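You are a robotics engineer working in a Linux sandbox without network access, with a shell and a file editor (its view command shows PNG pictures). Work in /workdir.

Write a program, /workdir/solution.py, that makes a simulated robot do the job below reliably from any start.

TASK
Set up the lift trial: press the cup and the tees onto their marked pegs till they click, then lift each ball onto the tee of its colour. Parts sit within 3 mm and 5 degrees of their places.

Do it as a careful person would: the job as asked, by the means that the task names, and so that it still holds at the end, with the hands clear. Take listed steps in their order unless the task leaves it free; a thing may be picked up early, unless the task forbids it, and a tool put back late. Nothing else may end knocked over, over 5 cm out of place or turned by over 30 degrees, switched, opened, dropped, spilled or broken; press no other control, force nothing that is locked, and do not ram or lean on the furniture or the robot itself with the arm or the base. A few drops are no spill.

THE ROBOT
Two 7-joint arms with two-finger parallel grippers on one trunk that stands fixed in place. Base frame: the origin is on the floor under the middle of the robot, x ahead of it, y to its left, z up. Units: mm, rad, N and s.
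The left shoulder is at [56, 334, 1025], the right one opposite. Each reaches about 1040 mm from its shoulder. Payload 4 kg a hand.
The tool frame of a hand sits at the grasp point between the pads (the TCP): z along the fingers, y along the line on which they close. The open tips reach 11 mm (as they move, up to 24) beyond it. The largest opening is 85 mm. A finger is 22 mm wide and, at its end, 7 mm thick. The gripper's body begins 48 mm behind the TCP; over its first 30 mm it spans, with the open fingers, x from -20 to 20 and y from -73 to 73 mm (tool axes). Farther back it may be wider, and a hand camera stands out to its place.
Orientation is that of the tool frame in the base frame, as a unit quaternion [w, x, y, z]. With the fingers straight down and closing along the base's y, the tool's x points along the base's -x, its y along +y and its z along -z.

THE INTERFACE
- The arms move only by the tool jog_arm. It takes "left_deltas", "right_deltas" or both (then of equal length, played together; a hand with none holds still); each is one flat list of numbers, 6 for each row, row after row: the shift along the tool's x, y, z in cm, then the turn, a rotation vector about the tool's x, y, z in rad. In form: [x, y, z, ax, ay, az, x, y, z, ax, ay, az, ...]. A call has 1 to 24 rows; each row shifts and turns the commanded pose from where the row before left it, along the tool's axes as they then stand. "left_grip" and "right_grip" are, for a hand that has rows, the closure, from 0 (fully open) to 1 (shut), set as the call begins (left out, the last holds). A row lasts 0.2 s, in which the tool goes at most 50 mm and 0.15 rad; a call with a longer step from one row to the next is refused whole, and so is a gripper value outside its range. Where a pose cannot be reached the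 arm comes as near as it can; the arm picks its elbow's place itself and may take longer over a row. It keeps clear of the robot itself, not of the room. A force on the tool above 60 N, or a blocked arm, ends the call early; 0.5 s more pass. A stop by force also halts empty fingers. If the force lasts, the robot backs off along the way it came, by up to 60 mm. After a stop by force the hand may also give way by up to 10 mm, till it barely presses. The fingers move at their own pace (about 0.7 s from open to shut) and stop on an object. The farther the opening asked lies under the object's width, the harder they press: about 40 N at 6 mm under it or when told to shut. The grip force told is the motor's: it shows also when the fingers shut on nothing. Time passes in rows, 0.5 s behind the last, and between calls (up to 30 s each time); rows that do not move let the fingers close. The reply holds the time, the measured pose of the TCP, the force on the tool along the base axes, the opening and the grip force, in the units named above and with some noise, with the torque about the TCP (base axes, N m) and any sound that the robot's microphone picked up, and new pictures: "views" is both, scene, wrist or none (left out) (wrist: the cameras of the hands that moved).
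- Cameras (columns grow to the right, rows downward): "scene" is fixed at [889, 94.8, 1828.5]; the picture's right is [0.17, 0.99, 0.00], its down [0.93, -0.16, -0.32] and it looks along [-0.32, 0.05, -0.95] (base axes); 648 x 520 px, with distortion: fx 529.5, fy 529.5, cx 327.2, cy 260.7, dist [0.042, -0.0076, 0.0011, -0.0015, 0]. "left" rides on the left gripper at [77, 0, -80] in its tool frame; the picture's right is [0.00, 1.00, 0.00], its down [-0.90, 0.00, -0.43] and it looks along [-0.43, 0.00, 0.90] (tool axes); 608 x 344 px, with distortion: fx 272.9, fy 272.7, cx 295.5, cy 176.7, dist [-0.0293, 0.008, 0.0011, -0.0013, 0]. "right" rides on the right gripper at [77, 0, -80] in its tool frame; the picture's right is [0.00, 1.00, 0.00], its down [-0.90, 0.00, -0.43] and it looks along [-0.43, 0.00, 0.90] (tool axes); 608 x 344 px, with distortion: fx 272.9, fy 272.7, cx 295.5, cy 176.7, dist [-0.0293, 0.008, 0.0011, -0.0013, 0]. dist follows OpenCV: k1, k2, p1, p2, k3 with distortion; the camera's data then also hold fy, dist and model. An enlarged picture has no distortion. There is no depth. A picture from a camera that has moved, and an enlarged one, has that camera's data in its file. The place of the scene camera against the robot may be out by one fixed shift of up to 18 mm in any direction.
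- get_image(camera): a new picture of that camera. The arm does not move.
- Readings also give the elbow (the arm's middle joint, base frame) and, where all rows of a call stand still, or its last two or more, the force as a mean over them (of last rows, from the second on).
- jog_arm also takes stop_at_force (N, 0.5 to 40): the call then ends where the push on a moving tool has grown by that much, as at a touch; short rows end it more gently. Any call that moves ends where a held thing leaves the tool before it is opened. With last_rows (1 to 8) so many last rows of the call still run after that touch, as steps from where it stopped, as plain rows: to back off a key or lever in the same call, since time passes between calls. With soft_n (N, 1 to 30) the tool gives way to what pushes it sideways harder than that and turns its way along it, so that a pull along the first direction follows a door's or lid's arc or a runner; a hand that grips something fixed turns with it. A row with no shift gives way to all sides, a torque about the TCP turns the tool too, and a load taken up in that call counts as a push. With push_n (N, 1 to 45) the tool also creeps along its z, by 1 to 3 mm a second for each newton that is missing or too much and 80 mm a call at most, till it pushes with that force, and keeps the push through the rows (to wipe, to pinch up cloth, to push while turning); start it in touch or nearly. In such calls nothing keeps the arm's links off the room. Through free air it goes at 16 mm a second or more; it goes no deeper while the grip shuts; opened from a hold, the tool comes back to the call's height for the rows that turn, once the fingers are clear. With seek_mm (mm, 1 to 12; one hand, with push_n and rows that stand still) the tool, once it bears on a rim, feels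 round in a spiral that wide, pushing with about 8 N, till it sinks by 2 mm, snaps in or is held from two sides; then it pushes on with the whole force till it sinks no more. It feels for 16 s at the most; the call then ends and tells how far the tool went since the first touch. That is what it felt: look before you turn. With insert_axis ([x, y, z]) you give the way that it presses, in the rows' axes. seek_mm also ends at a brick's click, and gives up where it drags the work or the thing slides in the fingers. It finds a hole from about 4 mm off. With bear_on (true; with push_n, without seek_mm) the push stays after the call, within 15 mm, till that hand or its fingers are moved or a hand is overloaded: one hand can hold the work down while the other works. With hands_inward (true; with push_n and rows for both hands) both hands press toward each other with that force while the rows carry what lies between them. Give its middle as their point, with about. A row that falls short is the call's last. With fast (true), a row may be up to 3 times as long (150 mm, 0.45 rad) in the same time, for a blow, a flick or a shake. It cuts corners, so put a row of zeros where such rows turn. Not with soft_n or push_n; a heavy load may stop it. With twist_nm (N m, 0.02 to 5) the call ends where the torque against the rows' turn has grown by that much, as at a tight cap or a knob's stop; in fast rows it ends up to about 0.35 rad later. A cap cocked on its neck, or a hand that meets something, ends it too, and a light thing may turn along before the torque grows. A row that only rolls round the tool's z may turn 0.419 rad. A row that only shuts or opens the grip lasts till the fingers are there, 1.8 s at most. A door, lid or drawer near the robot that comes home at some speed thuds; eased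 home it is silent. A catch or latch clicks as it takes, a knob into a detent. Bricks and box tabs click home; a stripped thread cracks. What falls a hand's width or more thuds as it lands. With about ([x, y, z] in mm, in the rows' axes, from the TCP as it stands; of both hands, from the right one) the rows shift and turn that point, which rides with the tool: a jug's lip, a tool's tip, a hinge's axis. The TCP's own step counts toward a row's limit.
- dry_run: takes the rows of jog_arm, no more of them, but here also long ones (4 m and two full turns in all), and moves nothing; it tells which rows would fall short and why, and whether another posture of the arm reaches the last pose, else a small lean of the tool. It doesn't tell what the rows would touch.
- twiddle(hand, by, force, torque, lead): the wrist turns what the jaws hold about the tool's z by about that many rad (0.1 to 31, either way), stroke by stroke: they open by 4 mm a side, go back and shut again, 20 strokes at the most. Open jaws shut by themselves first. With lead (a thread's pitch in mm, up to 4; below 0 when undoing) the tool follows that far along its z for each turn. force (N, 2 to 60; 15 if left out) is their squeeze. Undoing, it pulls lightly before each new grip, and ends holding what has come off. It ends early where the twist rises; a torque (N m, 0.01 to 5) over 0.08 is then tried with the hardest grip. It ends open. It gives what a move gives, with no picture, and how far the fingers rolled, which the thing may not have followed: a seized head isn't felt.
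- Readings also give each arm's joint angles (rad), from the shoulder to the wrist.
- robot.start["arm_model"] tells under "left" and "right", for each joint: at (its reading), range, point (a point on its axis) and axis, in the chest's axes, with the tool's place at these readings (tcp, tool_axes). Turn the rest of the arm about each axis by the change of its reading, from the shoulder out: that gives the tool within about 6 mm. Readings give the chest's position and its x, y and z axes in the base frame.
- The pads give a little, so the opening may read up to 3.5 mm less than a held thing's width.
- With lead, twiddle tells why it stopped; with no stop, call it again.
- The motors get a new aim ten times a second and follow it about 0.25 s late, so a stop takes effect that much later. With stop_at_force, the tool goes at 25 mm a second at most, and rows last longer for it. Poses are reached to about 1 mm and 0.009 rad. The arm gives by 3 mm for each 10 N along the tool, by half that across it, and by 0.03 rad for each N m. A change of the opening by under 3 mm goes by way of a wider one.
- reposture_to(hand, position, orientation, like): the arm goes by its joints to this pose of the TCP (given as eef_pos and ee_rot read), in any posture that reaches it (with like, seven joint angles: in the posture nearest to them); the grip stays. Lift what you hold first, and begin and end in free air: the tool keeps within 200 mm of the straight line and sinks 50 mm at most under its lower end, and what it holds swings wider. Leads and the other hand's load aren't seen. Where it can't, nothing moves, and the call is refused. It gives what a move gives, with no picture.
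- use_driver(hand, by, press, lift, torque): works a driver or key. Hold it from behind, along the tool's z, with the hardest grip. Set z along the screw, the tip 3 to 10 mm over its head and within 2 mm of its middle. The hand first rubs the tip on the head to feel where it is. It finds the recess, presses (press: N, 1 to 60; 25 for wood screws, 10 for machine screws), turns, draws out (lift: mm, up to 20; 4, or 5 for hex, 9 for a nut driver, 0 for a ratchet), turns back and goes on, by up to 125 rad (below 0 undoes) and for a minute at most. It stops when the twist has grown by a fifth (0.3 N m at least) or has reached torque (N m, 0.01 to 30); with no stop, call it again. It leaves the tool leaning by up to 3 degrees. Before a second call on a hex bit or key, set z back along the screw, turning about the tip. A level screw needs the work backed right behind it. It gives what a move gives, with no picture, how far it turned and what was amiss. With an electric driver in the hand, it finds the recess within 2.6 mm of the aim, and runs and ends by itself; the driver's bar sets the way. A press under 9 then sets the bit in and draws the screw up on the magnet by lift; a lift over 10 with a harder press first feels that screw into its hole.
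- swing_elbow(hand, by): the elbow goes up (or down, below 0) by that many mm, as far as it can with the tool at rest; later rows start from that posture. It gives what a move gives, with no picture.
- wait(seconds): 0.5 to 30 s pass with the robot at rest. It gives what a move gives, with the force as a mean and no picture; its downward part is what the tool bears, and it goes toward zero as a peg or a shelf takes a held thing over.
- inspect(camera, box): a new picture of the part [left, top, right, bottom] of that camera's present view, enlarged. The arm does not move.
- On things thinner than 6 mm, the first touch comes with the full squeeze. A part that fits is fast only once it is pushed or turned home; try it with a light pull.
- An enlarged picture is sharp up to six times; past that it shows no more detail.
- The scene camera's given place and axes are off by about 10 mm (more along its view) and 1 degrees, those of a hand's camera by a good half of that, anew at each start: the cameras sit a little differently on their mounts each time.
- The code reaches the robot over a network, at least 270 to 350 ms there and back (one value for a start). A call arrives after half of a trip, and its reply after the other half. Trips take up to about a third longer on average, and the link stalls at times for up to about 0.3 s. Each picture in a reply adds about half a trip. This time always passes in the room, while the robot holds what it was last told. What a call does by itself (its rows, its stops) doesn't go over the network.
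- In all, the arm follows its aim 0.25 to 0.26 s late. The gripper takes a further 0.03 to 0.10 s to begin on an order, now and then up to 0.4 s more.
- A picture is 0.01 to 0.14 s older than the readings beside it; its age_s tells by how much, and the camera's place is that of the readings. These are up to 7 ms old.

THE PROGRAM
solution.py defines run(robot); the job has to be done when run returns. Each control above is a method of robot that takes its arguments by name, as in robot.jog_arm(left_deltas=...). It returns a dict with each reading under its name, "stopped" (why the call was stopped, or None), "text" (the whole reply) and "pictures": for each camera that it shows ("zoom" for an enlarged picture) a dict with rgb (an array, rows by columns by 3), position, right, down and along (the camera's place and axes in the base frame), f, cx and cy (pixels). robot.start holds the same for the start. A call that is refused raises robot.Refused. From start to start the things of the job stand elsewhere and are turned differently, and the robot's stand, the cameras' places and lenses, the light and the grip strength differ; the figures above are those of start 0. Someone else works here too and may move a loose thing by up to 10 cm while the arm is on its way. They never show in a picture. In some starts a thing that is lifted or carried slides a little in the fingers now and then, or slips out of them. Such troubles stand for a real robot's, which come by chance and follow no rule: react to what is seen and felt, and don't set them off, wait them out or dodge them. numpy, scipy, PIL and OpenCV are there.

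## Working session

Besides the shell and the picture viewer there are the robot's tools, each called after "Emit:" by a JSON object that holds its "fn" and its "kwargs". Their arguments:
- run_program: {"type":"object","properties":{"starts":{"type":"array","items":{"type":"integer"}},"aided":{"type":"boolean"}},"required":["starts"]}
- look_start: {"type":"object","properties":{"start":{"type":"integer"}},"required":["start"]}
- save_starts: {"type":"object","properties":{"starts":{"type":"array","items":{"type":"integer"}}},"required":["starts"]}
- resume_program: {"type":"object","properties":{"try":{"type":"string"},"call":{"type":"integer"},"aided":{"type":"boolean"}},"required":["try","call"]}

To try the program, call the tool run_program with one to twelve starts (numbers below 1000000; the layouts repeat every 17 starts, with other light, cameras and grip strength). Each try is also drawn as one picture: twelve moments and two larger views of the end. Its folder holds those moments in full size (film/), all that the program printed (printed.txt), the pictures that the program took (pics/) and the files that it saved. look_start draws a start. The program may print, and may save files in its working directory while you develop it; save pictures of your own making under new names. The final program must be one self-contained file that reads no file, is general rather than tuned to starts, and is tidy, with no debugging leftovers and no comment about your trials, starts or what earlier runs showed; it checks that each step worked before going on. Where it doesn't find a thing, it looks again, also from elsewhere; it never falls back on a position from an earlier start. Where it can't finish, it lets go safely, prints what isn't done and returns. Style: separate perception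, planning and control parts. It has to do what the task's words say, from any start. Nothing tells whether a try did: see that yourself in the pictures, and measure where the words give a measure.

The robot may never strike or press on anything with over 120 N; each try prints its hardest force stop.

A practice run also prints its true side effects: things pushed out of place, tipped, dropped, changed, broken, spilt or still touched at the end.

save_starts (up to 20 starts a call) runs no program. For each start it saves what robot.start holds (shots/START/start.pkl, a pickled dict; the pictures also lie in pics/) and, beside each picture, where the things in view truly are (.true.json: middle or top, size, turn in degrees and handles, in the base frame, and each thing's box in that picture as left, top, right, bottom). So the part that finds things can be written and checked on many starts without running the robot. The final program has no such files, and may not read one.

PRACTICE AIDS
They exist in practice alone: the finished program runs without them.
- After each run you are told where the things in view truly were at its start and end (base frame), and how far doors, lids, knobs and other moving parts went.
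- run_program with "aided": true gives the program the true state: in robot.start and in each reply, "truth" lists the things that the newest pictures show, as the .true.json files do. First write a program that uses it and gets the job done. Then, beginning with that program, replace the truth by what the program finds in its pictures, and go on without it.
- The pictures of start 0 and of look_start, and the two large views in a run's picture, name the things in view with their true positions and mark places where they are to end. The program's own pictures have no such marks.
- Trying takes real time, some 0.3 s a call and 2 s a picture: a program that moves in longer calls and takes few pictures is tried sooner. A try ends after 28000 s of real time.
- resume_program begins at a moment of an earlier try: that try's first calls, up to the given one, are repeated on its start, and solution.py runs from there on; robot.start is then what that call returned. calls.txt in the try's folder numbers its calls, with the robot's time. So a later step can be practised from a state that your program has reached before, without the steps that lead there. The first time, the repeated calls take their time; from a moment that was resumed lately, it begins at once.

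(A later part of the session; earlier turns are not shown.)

View /workdir/v/sc0.png

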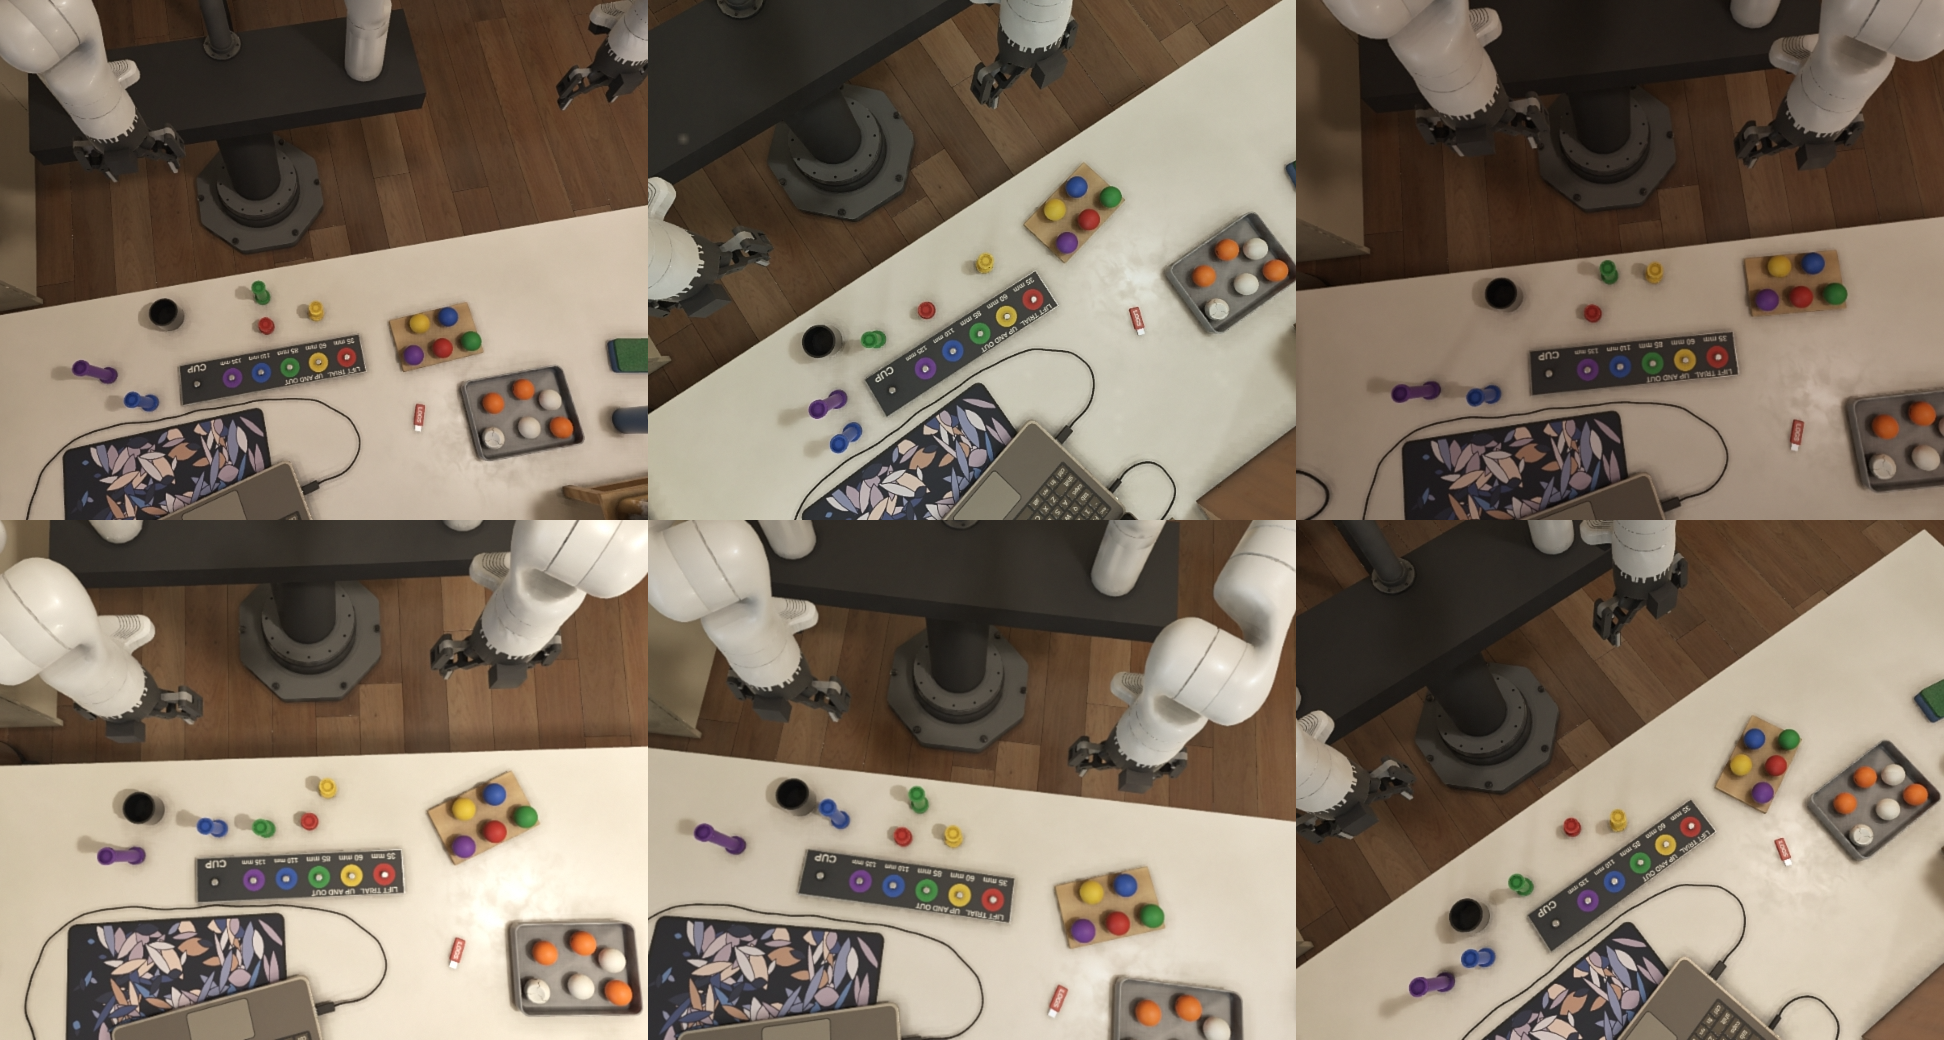

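View /workdir/v/sc1.png

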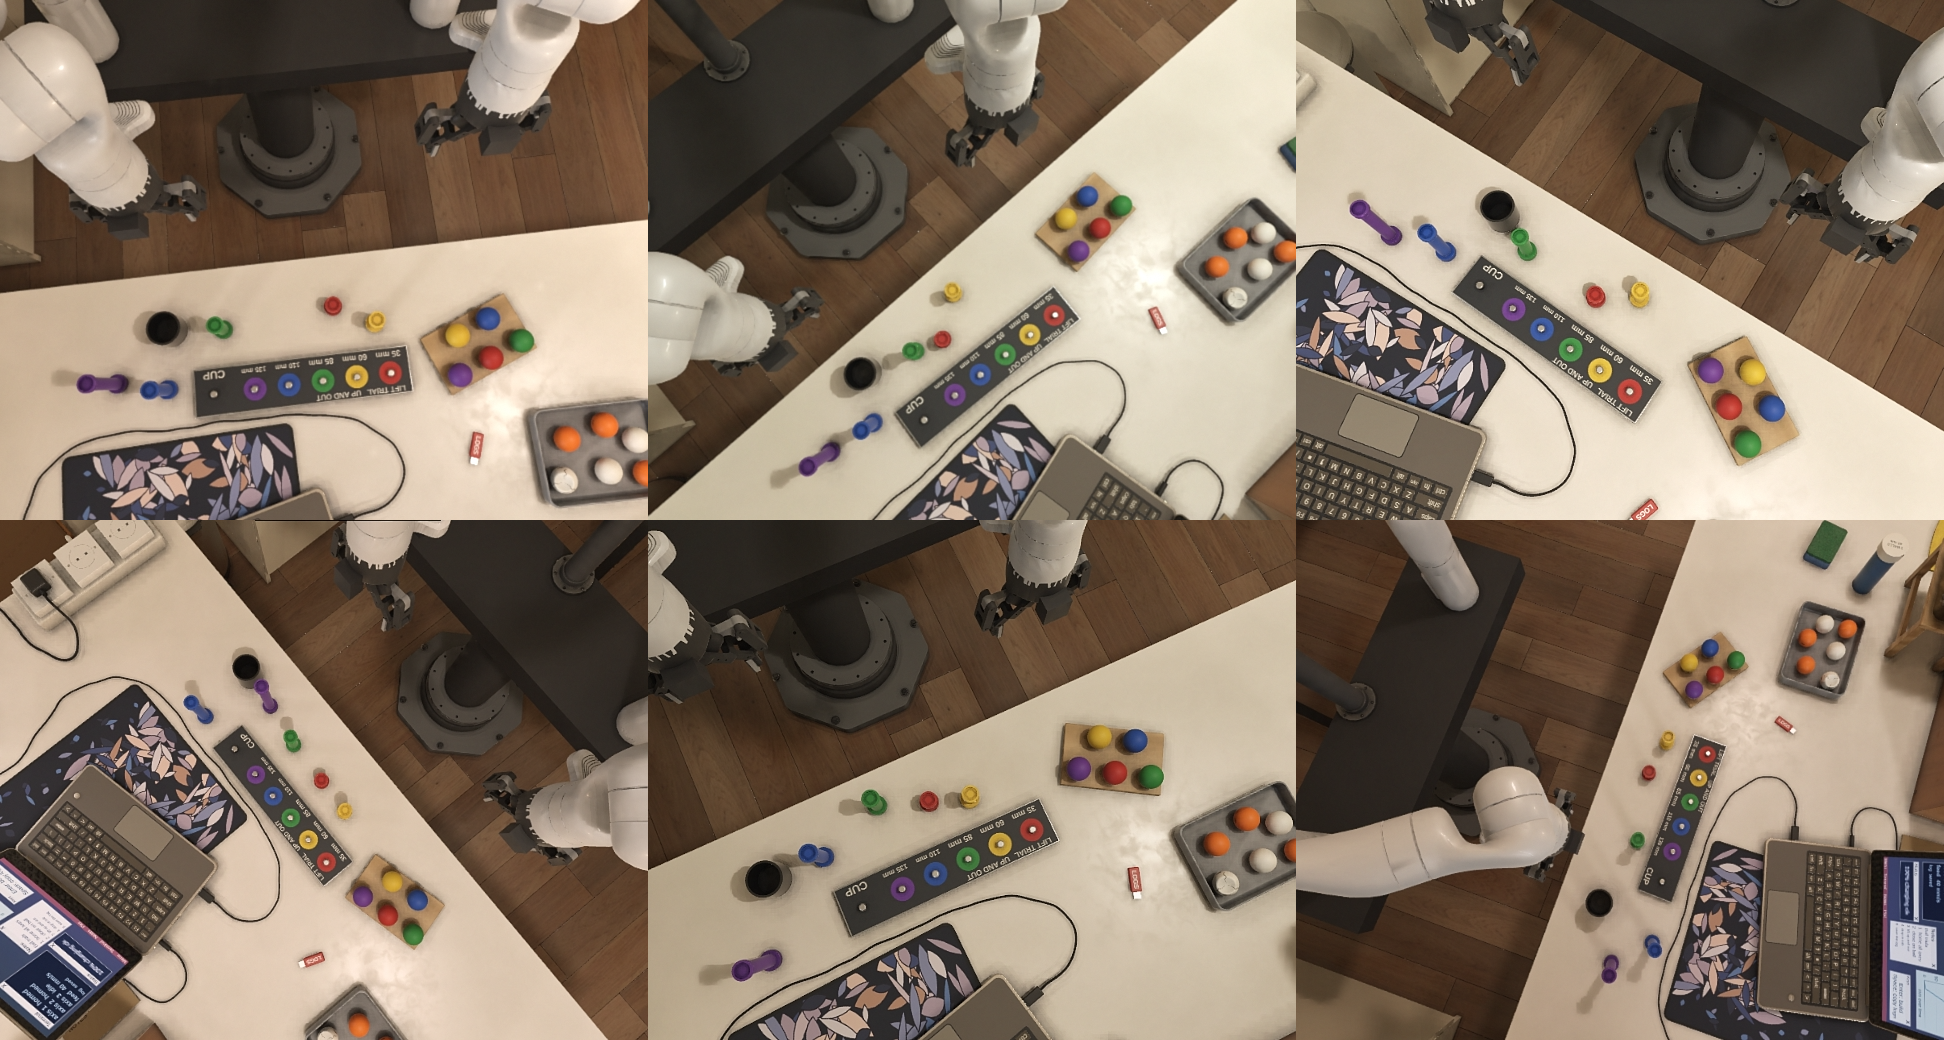

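View /workdir/v/sc2.png

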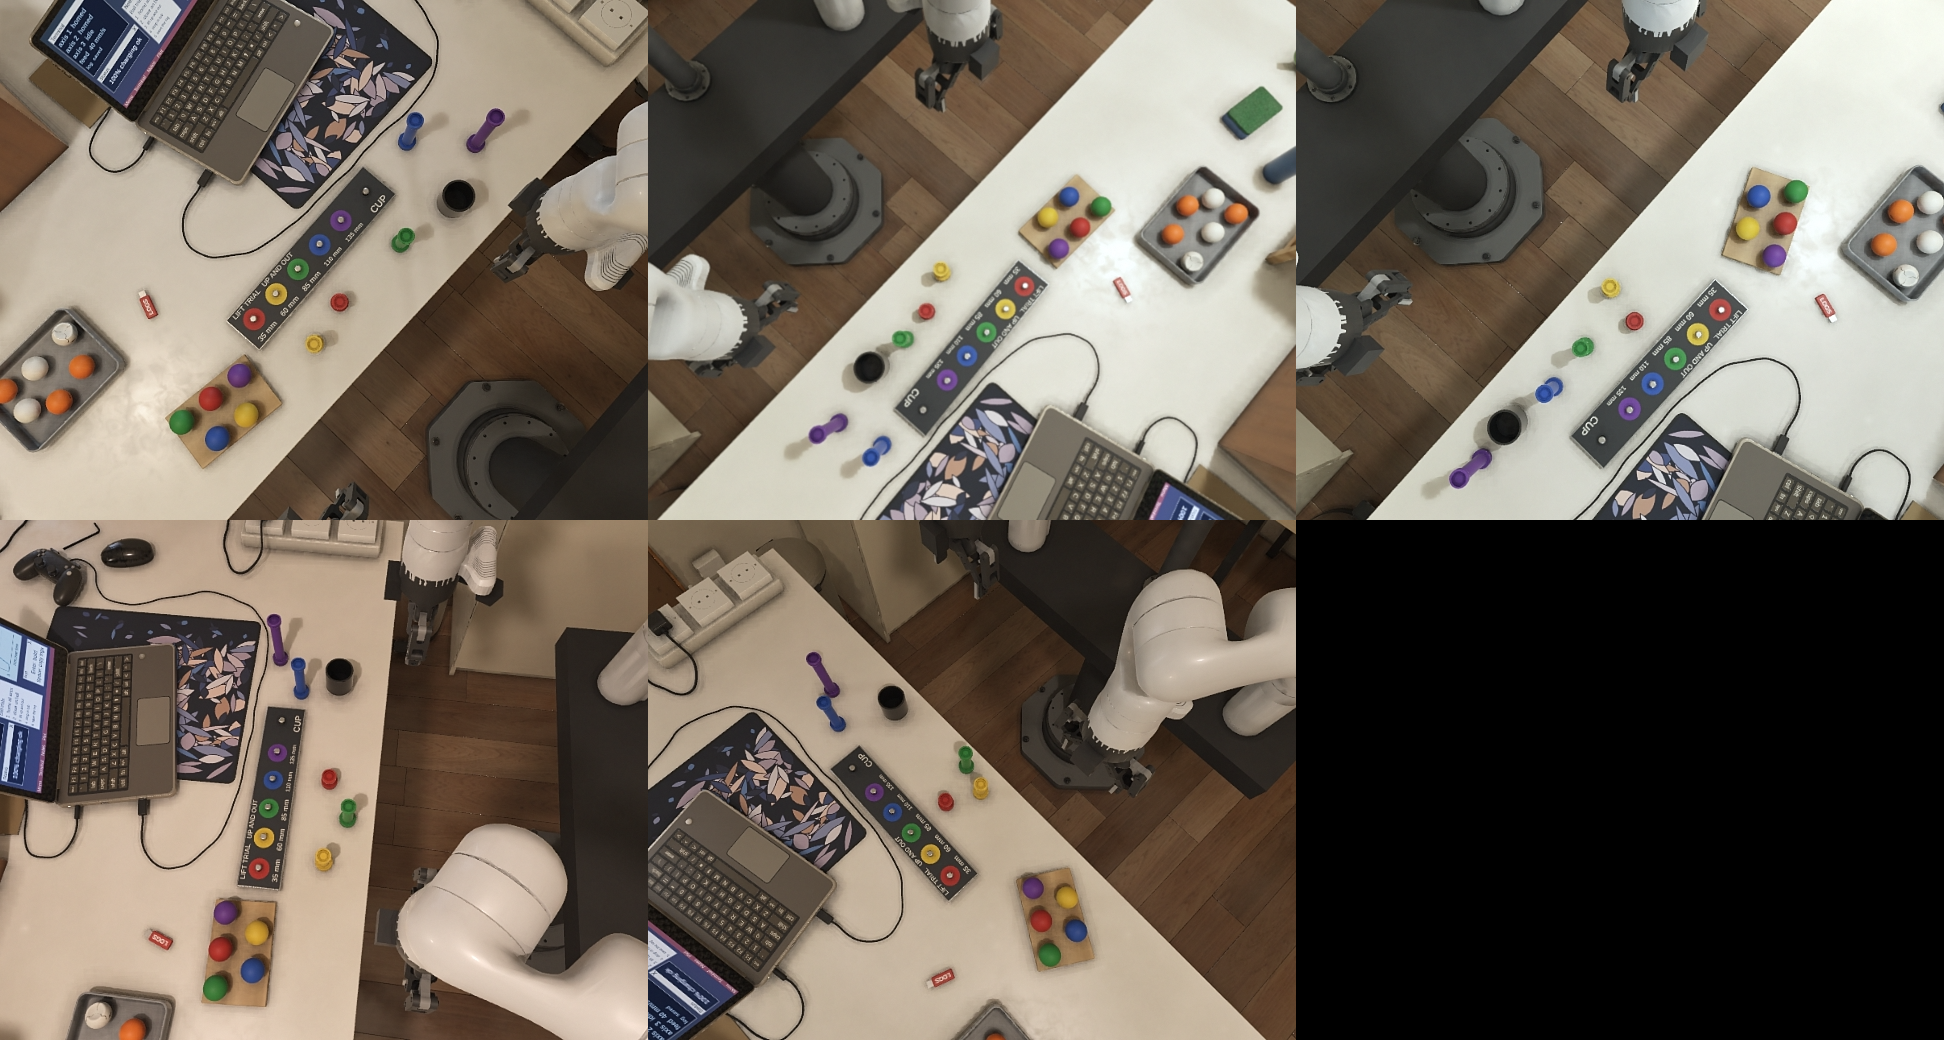

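Emit:
{"fn": "look_start", "kwargs": {"start": 3}}

```text
time: 0.0
left_eef_pos: [471.0, 271.3, 1030.0]
left_ee_rot: [0.0, 0.0, 1.0, 0.001]
left_wrist_force: [0.3, 1.1, 0.5]
left_moment: [0.0, 0.01, -0.01]
left_finger_gap: 85.6
left_grip_force: 0.0
left_joint angles: [-0.553, 0.454, -1.038, 1.564, 0.4, 1.353, 2.613]
left_elbow: [206.5, 434.3, 1408.0]
right_eef_pos: [516.8, -167.8, 1011.7]
right_ee_rot: [0.0, 0.001, 1.0, 0.0]
right_wrist_force: [-0.9, -0.2, 0.4]
right_moment: [0.02, 0.02, -0.01]
right_finger_gap: 85.0
right_grip_force: 0.0
right_joint angles: [-0.073, 0.539, -0.693, 1.374, 0.344, 1.351, 2.517]
right_elbow: [270.8, -356.4, 1386.8]
chest position: [-0.0, -0.0, 1024.7]
chest axes: [[1.0, -0.0004, 0.0], [0.0004, 1.0, 0.0], [0.0, 0.0, 1.0]]
pictures: runs/002_start3/pics/000_scene.png, runs/002_start3/pics/000_right.png, runs/002_start3/pics/000_left.png
```

View /workdir/runs/002_start3/pics/000_scene.png

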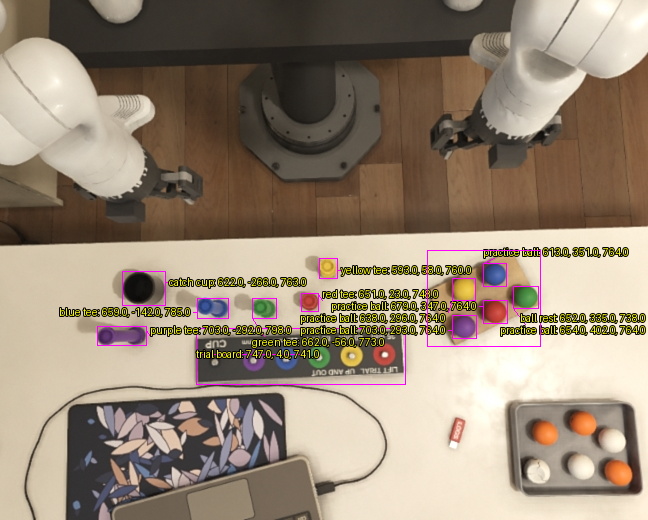

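```bash
cd /workdir; ls -R runs; python3 -c "
import pickle,numpy as np
from PIL import Image
ims=[]
for i in [1,3,4,7,9,13]:
    s=pickle.load(open(f'shots/{i}/start.pkl','rb'))['pictures']
    ims.append(np.hstack([s['right']['rgb'],s['left']['rgb']]))
Image.fromarray(np.vstack(ims[:4])).save('v/wr.png')
"; python3 -c "
import json,glob
names={}
for f in glob.glob('/workdir/shots/*/pics/*.true.json'):
    for t in json.load(open(f))['things']:
        names.setdefault(t['name'],[]).append(t)
for n,l in names.items(): print(n,len(l),l[0])
"
```

```text
runs:
002_start3

runs/002_start3:
pics

runs/002_start3/pics:
000_left.json
000_left.png
000_right.json
000_right.png
000_scene.json
000_scene.png
trial board 51 {'name': 'trial board', 'centre': [747.0, 4.0, 741.0], 'size': [370.0, 80.0, 23.0], 'yaw': -89.0, 'tilt': 0, 'foot_top_z': [730.0, 753.0], 'box': [196, 328, 405, 384]}
practice ball 255 {'name': 'practice ball', 'centre': [679.0, 347.0, 764.0], 'size': [40.0, 40.0, 40.0], 'yaw': -156.0, 'tilt': 0, 'foot_top_z': [744.0, 784.0], 'box': [483, 300, 507, 323]}
red tee 51 {'name': 'red tee', 'centre': [651.0, 23.0, 748.0], 'size': [32.0, 32.0, 35.0], 'yaw': -70.0, 'tilt': 0, 'foot_top_z': [730.0, 765.0], 'box': [301, 293, 318, 311]}
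yellow tee 51 {'name': 'yellow tee', 'centre': [593.0, 58.0, 760.0], 'size': [32.0, 32.0, 60.0], 'yaw': -109.0, 'tilt': 0, 'foot_top_z': [730.0, 790.0], 'box': [319, 258, 337, 278]}
green tee 51 {'name': 'green tee', 'centre': [662.0, -56.0, 773.0], 'size': [32.0, 32.0, 85.0], 'yaw': -105.0, 'tilt': 0, 'foot_top_z': [730.0, 815.0], 'box': [252, 298, 276, 318]}
blue tee 51 {'name': 'blue tee', 'centre': [659.0, -142.0, 785.0], 'size': [32.0, 32.0, 110.0], 'yaw': -84.0, 'tilt': 0, 'foot_top_z': [730.0, 840.0], 'box': [197, 298, 228, 318]}
purple tee 51 {'name': 'purple tee', 'centre': [703.0, -292.0, 798.0], 'size': [32.0, 32.0, 135.0], 'yaw': -107.0, 'tilt': 0, 'foot_top_z': [730.0, 865.0], 'box': [97, 326, 146, 345]}
catch cup 51 {'name': 'catch cup', 'centre': [622.0, -266.0, 763.0], 'size': [56.0, 56.0, 66.0], 'yaw': -69.0, 'tilt': 0, 'foot_top_z': [730.0, 796.0], 'box': [122, 271, 165, 305]}
ball rest 45 {'name': 'ball rest', 'centre': [652.0, 335.0, 738.0], 'size': [170.0, 108.0, 17.0], 'yaw': -66.0, 'tilt': 0, 'foot_top_z': [730.0, 747.0], 'box': [427, 250, 540, 346]}
usb stick 3 {'name': 'usb stick', 'centre': [886.0, 275.0, 734.0], 'size': [18.0, 8.0, 51.0], 'yaw': -110.0, 'tilt': 90, 'foot_top_z': [730.0, 738.0], 'box': [399, 465, 420, 498]}
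table tennis ball 6 {'name': 'table tennis ball', 'centre': [885.0, 420.0, 754.0], 'size': [40.0, 40.0, 40.0], 'yaw': 179.0, 'tilt': 0, 'foot_top_z': [734.0, 774.0], 'box': [488, 480, 513, 506]}
```

View /workdir/v/wr.png

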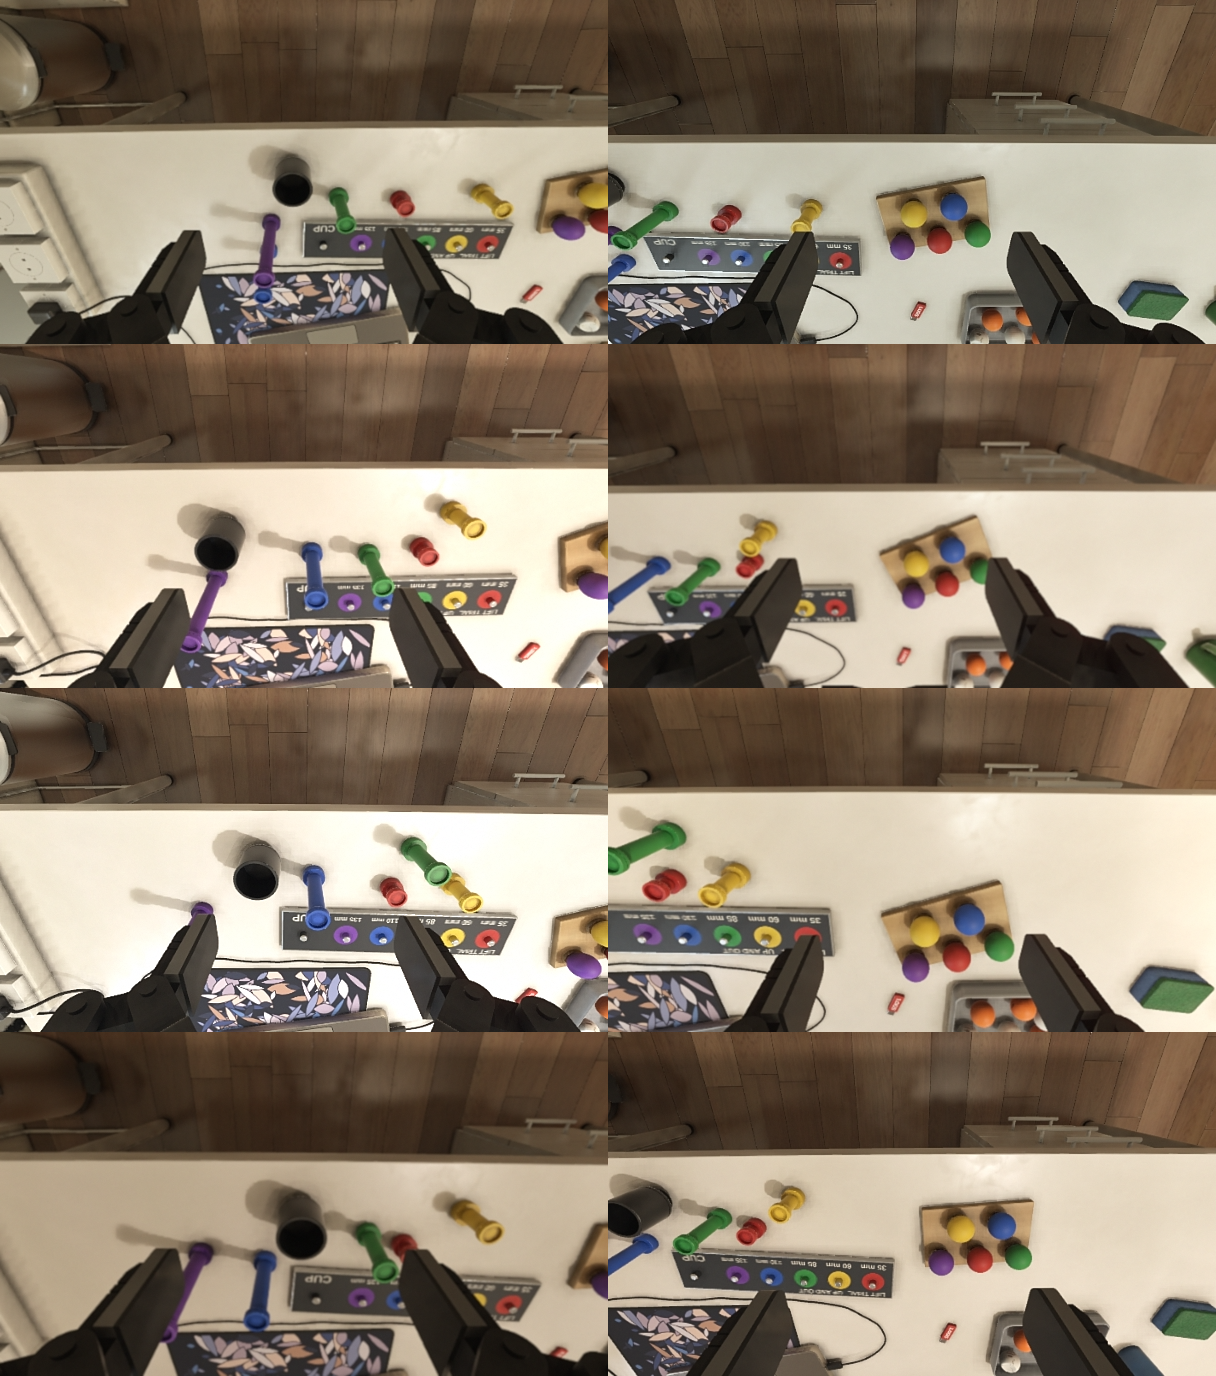

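```bash
cd /workdir; mkdir -p dev; cat > dev/base.py <<'E'
import numpy as np, pickle, math
from scipy.spatial.transform import Rotation as Rot
DOWN=np.diag([-1.,1.,-1.])
def q2R(q): return Rot.from_quat([q[1],q[2],q[3],q[0]]).as_matrix()
def Rz(a): return Rot.from_rotvec([0,0,a]).as_matrix()
def Ry(a): return Rot.from_rotvec([0,a,0]).as_matrix()
def Rx(a): return Rot.from_rotvec([a,0,0]).as_matrix()
LOG=[]
class Arm:
    def __init__(s,robot,side):
        s.r=robot; s.side=side; s.take(robot.start); s.cp=s.p.copy(); s.cR=s.R.copy()
    def take(s,r):
        s.last=r
        if s.side+'_eef_pos' in r:
            s.p=np.array(r[s.side+'_eef_pos'],float); s.R=q2R(r[s.side+'_ee_rot'])
    def rows(s,p,R,step=45,ang=0.14,n=None):
        w=Rot.from_matrix(s.cR.T@R).as_rotvec(); d=np.array(p,float)-s.cp
        n=n or max(1,math.ceil(max(np.linalg.norm(d)/step,np.linalg.norm(w)/ang)))
        out=[];Rc=s.cR
        for i in range(n):
            out.append(list(Rc.T@d/n/10)+list(w/n)); Rc=Rc@Rot.from_rotvec(w/n).as_matrix()
        return out
    def jog(s,rows,grip=None,**k):
        a={s.side+'_deltas':[float(x) for r in rows for x in r]}
        if grip is not None: a[s.side+'_grip']=float(grip)
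        r=s.r.jog_arm(**a,**k); s.take(r); LOG.append(r); return r
    def go(s,p,R=None,grip=None,step=45,views=None,hold=0,**k):
        R=s.cR if R is None else R
        rows=s.rows(p,R,step)+[[0]*6]*hold
        while rows:
            kk=dict(k)
            if len(rows)<=24 and views: kk['views']=views
            r=s.jog(rows[:24],grip,**kk); rows=rows[24:]
            if r['stopped']: break
        s.cp=np.array(p,float); s.cR=R
        print('go',s.side,np.round(p,1),'->',s.p,'rot err',np.round(Rot.from_matrix(s.R@R.T).as_rotvec(),4),'t',r['time'],'F',r[s.side+'_wrist_force'],'gap',r[s.side+'_finger_gap'],r[s.side+'_grip_force'],'q',r[s.side+'_joint angles'],r['stopped'])
        return r
def proj(pic,P):
    d=np.array(P,float)-pic['position']
    return np.array([pic['cx']+pic['f']*(d@pic['right'])/(d@pic['along']),pic['cy']+pic['f']*(d@pic['down'])/(d@pic['along'])])
def zoom(robot,cam,pic,P,half):
    u,v=proj(pic,P); H,W=pic['rgb'].shape[:2]
    hx=half; hy=half*H/W
    u=np.clip(u,hx,W-hx); v=np.clip(v,hy,H-hy)
    r=robot.inspect(camera=cam,box=[int(u-hx),int(v-hy),int(u+hx),int(v+hy)]); LOG.append(r); return r
def dump(): pickle.dump(LOG,open('log.pkl','wb'))
E
cat dev/base.py > solution.py; cat >> solution.py <<'E'
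def run(robot):
    print(robot.start['truth'])
    T={t['name']:np.array(t['centre']) for t in robot.start['truth']} if isinstance(robot.start['truth'],list) else None
    a=Arm(robot,'right')
    r=a.go([700,-100,1000],DOWN,views='wrist'); print(r['text']); print(r.keys())
    r=a.go([720,0,930],DOWN,views='both')
    pic=r['pictures']['right']
    z=zoom(robot,'right',pic,T['trial board'],100); print(z['text']); print({k:(v if k!='rgb' else v.shape) for k,v in z['pictures']['zoom'].items()})
    z=zoom(robot,'right',pic,T['trial board'],50)
    r=a.go([720,0,930],Rz(-math.pi/2)@DOWN,views='both')
    r=a.go([720,0,930],DOWN,views='wrist')
    r=a.go([500,-100,930],DOWN)
    r=a.go([480,-100,830],Ry(-0.8)@DOWN,views='both')
    pic=r['pictures']['right']
    for n in ['red tee','yellow tee','green tee','catch cup']:
        zoom(robot,'right',pic,T[n],80)
    zoom(robot,'right',pic,T['trial board']+[0,-60,0],50)
    r=a.go([500,-260,830],Ry(-0.8)@DOWN,views='both')
    pic=r['pictures']['right']
    for n in ['blue tee','purple tee']:
        zoom(robot,'right',pic,T[n],150)
    r=a.go([500,-260,950],DOWN)
    r=a.go([680,-200,930],DOWN,views='wrist')
    pic=r['pictures']['right']
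    zoom(robot,'right',pic,T['catch cup']+[0,0,30],80)
    zoom(robot,'right',pic,T['purple tee']+[0,0,60],80)
    r=a.go([680,-200,930],DOWN,grip=0.5,hold=4,views='wrist')
    r=a.go([680,-200,930],DOWN,grip=1,hold=4,views='wrist')
    b=Arm(robot,'left')
    r=b.go([700,340,900],DOWN,views='both')
    zoom(robot,'left',r['pictures']['left'],[735,345,760],120)
    dump()
E
```

```text
(no output)
```

Emit:
{"fn": "run_program", "kwargs": {"starts": [0], "aided": true}}

```text
start 0: the program ran to its end; ended at 41 s after 24 calls; force stops 0; side effects: none; picture: runs/003_start0/film.png
truly, at the start (base frame, mm): trial board middle [743.0, 7.0, 741.0], turned -90.0 degrees; practice ball middle [765.0, 347.0, 764.0], turned -177.0 degrees; practice ball middle [709.0, 314.0, 764.0], turned -177.0 degrees; practice ball middle [762.0, 407.0, 764.0], turned -177.0 degrees; practice ball middle [706.0, 374.0, 764.0], turned -177.0 degrees; practice ball middle [769.0, 287.0, 764.0], turned -177.0 degrees; red tee middle [655.0, 6.0, 748.0], turned -80.0 degrees; yellow tee middle [646.0, 111.0, 760.0], turned -110.0 degrees; green tee middle [591.0, 6.0, 773.0], turned -73.0 degrees; blue tee middle [764.0, -241.0, 785.0], turned -106.0 degrees; purple tee middle [696.0, -318.0, 798.0], turned -60.0 degrees; catch cup middle [602.0, -185.0, 763.0], turned -98.0 degrees
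truly, at the end (base frame, mm): trial board middle [743.0, 7.0, 741.0], turned -90.0 degrees; practice ball middle [765.0, 347.0, 764.0], turned -177.0 degrees; practice ball middle [709.0, 314.0, 764.0], turned -177.0 degrees; practice ball middle [762.0, 407.0, 764.0], turned -177.0 degrees; practice ball middle [706.0, 374.0, 764.0], turned -177.0 degrees; practice ball middle [769.0, 287.0, 764.0], turned -177.0 degrees; red tee middle [655.0, 6.0, 748.0], turned -80.0 degrees; yellow tee middle [646.0, 111.0, 760.0], turned -110.0 degrees; green tee middle [591.0, 6.0, 773.0], turned -73.0 degrees; blue tee middle [764.0, -241.0, 785.0], turned -106.0 degrees; purple tee middle [696.0, -318.0, 798.0], turned -60.0 degrees; catch cup middle [602.0, -185.0, 763.0], turned -98.0 degrees; ball rest middle [737.0, 345.0, 738.0], turned -87.0 degrees; table tennis ball middle [885.0, 420.0, 754.0], turned 179.0 degrees; usb stick middle [886.0, 275.0, 734.0], turned -110.0 degrees; table tennis ball middle [870.0, 485.0, 754.0], turned -15.0 degrees
truly, parts that move: space bar slides from 0 (shut) to 1 (open) mm: -0 at the start, -0 to -0 on the way, -0 at the end
', 'right_wrist_force', 'right_moment', 'right_finger_gap', 'right_grip_force', 'right_joint angles', 'right_elbow', "right joints allow a turn about the tool's z of", 'chest position', 'chest axes', 'truth', 'pictures'])
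go right [720   0 930] -> [ 698.7 -100.5 1001.5] rot err [ 0.002 -0.006  0.   ] t 5.3 F [-0.5, 1.1, -0.5] gap 85.1 0.1 q [0.337, 1.175, -0.874, 0.035, 0.862, 1.939, 2.777] None
2.99 times; it has an f, cx and cy of its own
{'position': array([ 620.6, -100.6, 1081. ]), 'right': array([-7.0e-04,  1.0e+00,  1.5e-03]), 'down': array([ 8.999e-01, -1.000e-04,  4.361e-01]), 'along': array([ 0.4361,  0.0017, -0.8999]), 'f': 816.8, 'cx': 58.2, 'cy': 262.1, 'age_s': 0.027, 'rgb': (346, 608, 3)}
go right [720   0 930] -> [698.6 -98.7 999.7] rot err [ 0.0014 -0.0071 -0.0028] t 9.9 F [0.8, 0.0, -0.6] gap 85.1 0.0 q [0.328, 1.166, -0.859, 0.072, 0.84, 1.922, 1.183] None
go right [720   0 930] -> [ 698.2  -99.9 1000.8] rot err [ 0.004 -0.006  0.004] t 13.5 F [0.1, -0.7, -0.3] gap 85.1 0.1 q [0.312, 1.154, -0.845, 0.11, 0.813, 1.906, 2.745] None
go right [ 500 -100  930] -> [ 475.7 -199.4  999. ] rot err [ 0.004 -0.01   0.   ] t 16.6 F [0.2, -0.7, 0.8] gap 85.1 0.0 q [-0.415, 0.609, -1.19, 1.576, 0.581, 1.344, 2.299] None
go right [ 480 -100  830] -> [ 460.7 -199.1  898.2] rot err [ 0.0052 -0.0056 -0.0021] t 19.4 F [-0.4, -0.7, 0.2] gap 85.1 0.0 q [-0.084, 0.572, -0.97, 2.527, 2.03, 1.04, 0.595] None
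go right [ 500 -260  830] -> [ 463.  -209.3  899.8] rot err [-0.0037 -0.0011 -0.0016] t 25.3 F [-0.9, -0.5, -0.2] gap 85.1 0.0 q [-0.298, 0.984, -1.497, 2.527, 1.913, 1.566, 0.84] None
go right [ 500 -260  950] -> [ 462.2 -205.2 1018.3] rot err [ 0.002 -0.006 -0.002] t 28.8 F [-0.3, 0.4, 0.1] gap 85.1 0.1 q [-0.485, 0.922, -1.73, 1.576, 0.922, 1.689, 1.955] None
go right [ 680 -200  930] -> [ 640.3 -148.7  993.9] rot err [0.002 0.006 0.   ] t 30.7 F [-0.3, 0.5, 0.1] gap 85.1 0.0 q [-0.068, 1.107, -1.491, 0.829, 1.162, 1.827, 2.347] None
go right [ 680 -200  930] -> [ 640.4 -149.2  994.4] rot err [ 0.002  0.    -0.002] t 34.1 F [-0.4, 0.7, -0.9] gap 41.9 0.1 q [-0.075, 1.103, -1.492, 0.84, 1.164, 1.82, 2.342] None
go right [ 680 -200  930] -> [ 640.4 -149.2  994.4] rot err [ 0.002  0.    -0.002] t 36.5 F [-0.1, 0.5, -0.5] gap 0.0 28.4 q [-0.075, 1.103, -1.492, 0.84, 1.164, 1.82, 2.342] None
go left [700 340 900] -> [701.2 341.3 896.2] rot err [0.004 0.004 0.   ] t 39.7 F [-0.1, 0.4, -0.2] gap 85.3 0.2 q [0.042, 0.925, 0.159, 0.881, -0.127, 1.346, -3.06] None
```

```bash
cd /workdir; cat runs/003_start0/printed.txt | cut -c1-1500 | head -50; cat runs/003_start0/calls.txt | cut -c1-300; ls runs/003_start0 runs/003_start0/pics
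```

```text
[{'name': 'trial board', 'centre': [743.0, 7.0, 741.0], 'size': [370.0, 80.0, 23.0], 'yaw': -90.0, 'tilt': 0, 'foot_top_z': [730.0, 753.0]}, {'name': 'practice ball', 'centre': [765.0, 347.0, 764.0], 'size': [40.0, 40.0, 40.0], 'yaw': -177.0, 'tilt': 0, 'foot_top_z': [744.0, 784.0]}, {'name': 'practice ball', 'centre': [709.0, 314.0, 764.0], 'size': [40.0, 40.0, 40.0], 'yaw': -177.0, 'tilt': 0, 'foot_top_z': [744.0, 784.0]}, {'name': 'practice ball', 'centre': [762.0, 407.0, 764.0], 'size': [40.0, 40.0, 40.0], 'yaw': -177.0, 'tilt': 0, 'foot_top_z': [744.0, 784.0]}, {'name': 'practice ball', 'centre': [706.0, 374.0, 764.0], 'size': [40.0, 40.0, 40.0], 'yaw': -177.0, 'tilt': 0, 'foot_top_z': [744.0, 784.0]}, {'name': 'practice ball', 'centre': [769.0, 287.0, 764.0], 'size': [40.0, 40.0, 40.0], 'yaw': -177.0, 'tilt': 0, 'foot_top_z': [744.0, 784.0]}, {'name': 'red tee', 'centre': [655.0, 6.0, 748.0], 'size': [32.0, 32.0, 35.0], 'yaw': -80.0, 'tilt': 0, 'foot_top_z': [730.0, 765.0]}, {'name': 'yellow tee', 'centre': [646.0, 111.0, 760.0], 'size': [32.0, 32.0, 60.0], 'yaw': -110.0, 'tilt': 0, 'foot_top_z': [730.0, 790.0]}, {'name': 'green tee', 'centre': [591.0, 6.0, 773.0], 'size': [32.0, 32.0, 85.0], 'yaw': -73.0, 'tilt': 0, 'foot_top_z': [730.0, 815.0]}, {'name': 'blue tee', 'centre': [764.0, -241.0, 785.0], 'size': [32.0, 32.0, 110.0], 'yaw': -106.0, 'tilt': 0, 'foot_top_z': [730.0, 840.0]}, {'name': 'purple tee', 'centre': [696.0, -318.0, 798.0], 'size': [32.0, 32.0, 135.0],
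go right [ 700 -100 1000] -> [ 698.7 -100.4 1001. ] rot err [ 0.002 -0.006  0.   ] t 4.1 F [-0.6, 0.5, -0.2] gap 85.1 0.0 q [0.337, 1.176, -0.874, 0.033, 0.862, 1.939, 2.777] None
time: 4.1
left_eef_pos: [385.8, 672.7, 974.9]
left_ee_rot: [0.0, 0.0, 1.0, 0.0]
left_wrist_force: [0.1, -0.5, 0.2]
left_moment: [0.0, 0.02, 0.02]
left_finger_gap: 85.3
left_grip_force: 0.1
left_joint angles: [-0.824, 0.449, -0.016, 1.513, 0.007, 1.18, -2.335]
left_elbow: [179.5, 469.1, 1402.6]
right_eef_pos: [698.7, -100.4, 1001.0]
right_ee_rot: [0.003, 0.0, 1.0, 0.001]
right_wrist_force: [-0.6, 0.5, -0.2]
right_moment: [-0.03, 0.03, -0.01]
right_finger_gap: 85.1
right_grip_force: 0.0
right_joint angles: [0.337, 1.176, -0.874, 0.033, 0.862, 1.939, 2.777]
right_elbow: [426.4, -207.1, 1192.4]
right joints allow a turn about the tool's z of: [0.0, 0.0]
chest position: [-0.0, 0.1, 1024.9]
chest axes: [[1.0, 0.0, 0.0], [0.0, 1.0, 0.0], [0.0, 0.0, 1.0]]
dict_keys(['stopped', 'text', 'time', 'left_eef_pos', 'left_ee_rot', 'left_wrist_force', 'left_moment', 'left_finger_gap', 'left_grip_force', 'left_joint angles', 'left_elbow', 'right_eef_pos', 'right_ee_rot', 'right_wrist_force', 'right_moment', 'right_finger_gap', 'right_grip_force', 'right_joint angles', 'right_elbow', "right joints allow a turn about the tool's z of", 'chest position', 'chest axes', 'truth', 'pictures'])
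go right [720   0 930] -> [ 698.7 -100.5 1001.5] rot err [ 0.002 -0.006  0.   ] t 5.3 F [-0.5, 1.1, -0.5] gap 85.1 0.1 q [0.337, 1.175, -0.874, 0.035, 0.862, 1.939, 2.777] None
2.99 times; it has an f, cx and cy of its own
{'position': array([ 620.6, -100.6, 1081. ]), 'right': array([-7.0e-04,  1.0e+00,  1.5e-03]), 'down': array([ 8.999e-01, -1.000e-04,  4.361e-01]), 'along': array([ 0.4361,  0.0017, -0.8999]), 'f': 816.8, 'cx': 58.2, 'cy': 262.1, 'age_s': 0.027, 'rgb': (346, 608, 3)}
go right [720   0 930] -> [698.6 -98.7 999.7] rot err [ 0.0014 -0.0071 -0.0028] t 9.9 F [0.8, 0.0, -0.6] gap 85.1 0.0 q [0.328, 1.166, -0.859, 0.072, 0.84, 1.922, 1.183] None
go right [720   0 930] -> [ 698.2  -99.9 1000.8] rot err [ 0.004 -0.006  0.004] t 13.5 F [0.1, -0.7, -0.3] gap 85.1 0.1 q [0.312, 1.154, -0.845, 0.11, 0.813, 1.906, 2.745] None
go right [ 500 -100  930] -> [ 475.7 -199.4  999. ] rot err [ 0.004 -0.01   0.   ] t 16.6 F [0.2, -0.7, 0.8] gap 85.1 0.0 q [-0.415, 0.609, -1.19, 1.576, 0.581, 1.344, 2.299] None
go right [ 480 -100  830] -> [ 460.7 -199.1  898.2] rot err [ 0.0052 -0.0056 -0.0021] t 19.4 F [-0.4, -0.7, 0.2] gap 85.1 0.0 q [-0.084, 0.572, -0.97, 2.527, 2.03, 1.04, 0.595] None
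go right [ 500 -260  830] -> [ 463.  -209.3  899.8] rot err [-0.0037 -0.0011 -0.0016] t 25.3 F [-0.9, -0.5, -0.2] gap 85.1 0.0 q [-0.298, 0.984, -1.497, 2.527, 1.913, 1.566, 0.84] None
go right [ 500 -260  950] -> [ 462.2 -205.2 1018.3] rot err [ 0.002 -0.006 -0.002] t 28.8 F [-0.3, 0.4, 0.1] gap 85.1 0.1 q [-0.485, 0.922, -1.73, 1.576, 0.922, 1.689, 1.955] None
go right [ 680 -200  930] -> [ 640.3 -148.7  993.9] rot err [0.002 0.006 0.   ] t 30.7 F [-0.3, 0.5, 0.1] gap 85.1 0.0 q [-0.068, 1.107, -1.491, 0.829, 1.162, 1.827, 2.347] None
go right [ 680 -200  930] -> [ 640.4 -149.2  994.4] rot err [ 0.002  0.    -0.002] t 34.1 F [-0.4, 0.7, -0.9] gap 41.9 0.1 q [-0.075, 1.103, -1.492, 0.84, 1.164, 1.82, 2.342] None
go right [ 680 -200  930] -> [ 640.4 -149.2  994.4] rot err [ 0.002  0.    -0.002] t 36.5 F [-0.1, 0.5, -0.5] gap 0.0 28.4 q [-0.075, 1.103, -1.492, 0.84, 1.164, 1.82, 2.342] None
go left [700 340 900] -> [701.2 341.3 896.2] rot err [0.004 0.004 0.   ] t 39.7 F [-0.1, 0.4, -0.2] gap 85.3 0.2 q [0.042, 0.925, 0.159, 0.881, -0.127, 1.346, -3.06] None
1 4.1 s jog_arm
2 5.3 s jog_arm
3 6.0 s inspect
4 6.5 s inspect
5 9.9 s jog_arm
6 13.5 s jog_arm
7 16.6 s jog_arm
8 19.4 s jog_arm
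9 20.1 s inspect
10 20.6 s inspect
11 21.1 s inspect
12 21.6 s inspect
13 22.1 s inspect
14 25.3 s jog_arm
15 26.0 s inspect
16 26.4 s inspect
17 28.8 s jog_arm
18 30.7 s jog_arm
19 31.2 s inspect
20 31.7 s inspect
21 34.1 s jog_arm
22 36.5 s jog_arm
23 39.7 s jog_arm
24 40.4 s inspect
runs/003_start0:
calls.txt
film
film.png
log.pkl
pics
printed.txt
solution.py

runs/003_start0/pics:
000_left.json
000_left.png
000_right.json
000_right.png
000_scene.json
000_scene.png
001_right.json
001_right.png
002_right.json
002_right.png
002_scene.json
002_scene.png
003_zoom.json
003_zoom.png
004_zoom.json
004_zoom.png
005_right.json
005_right.png
005_scene.json
005_scene.png
006_right.json
006_right.png
009_right.json
009_right.png
009_scene.json
009_scene.png
010_zoom.json
010_zoom.png
011_zoom.json
011_zoom.png
012_zoom.json
012_zoom.png
013_zoom.json
013_zoom.png
014_zoom.json
014_zoom.png
015_right.json
015_right.png
015_scene.json
015_scene.png
016_zoom.json
016_zoom.png
017_zoom.json
017_zoom.png
019_right.json
019_right.png
021_zoom.json
021_zoom.png
022_zoom.json
022_zoom.png
023_right.json
023_right.png
024_right.json
024_right.png
026_left.json
026_left.png
026_scene.json
026_scene.png
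027_zoom.json
027_zoom.png
```

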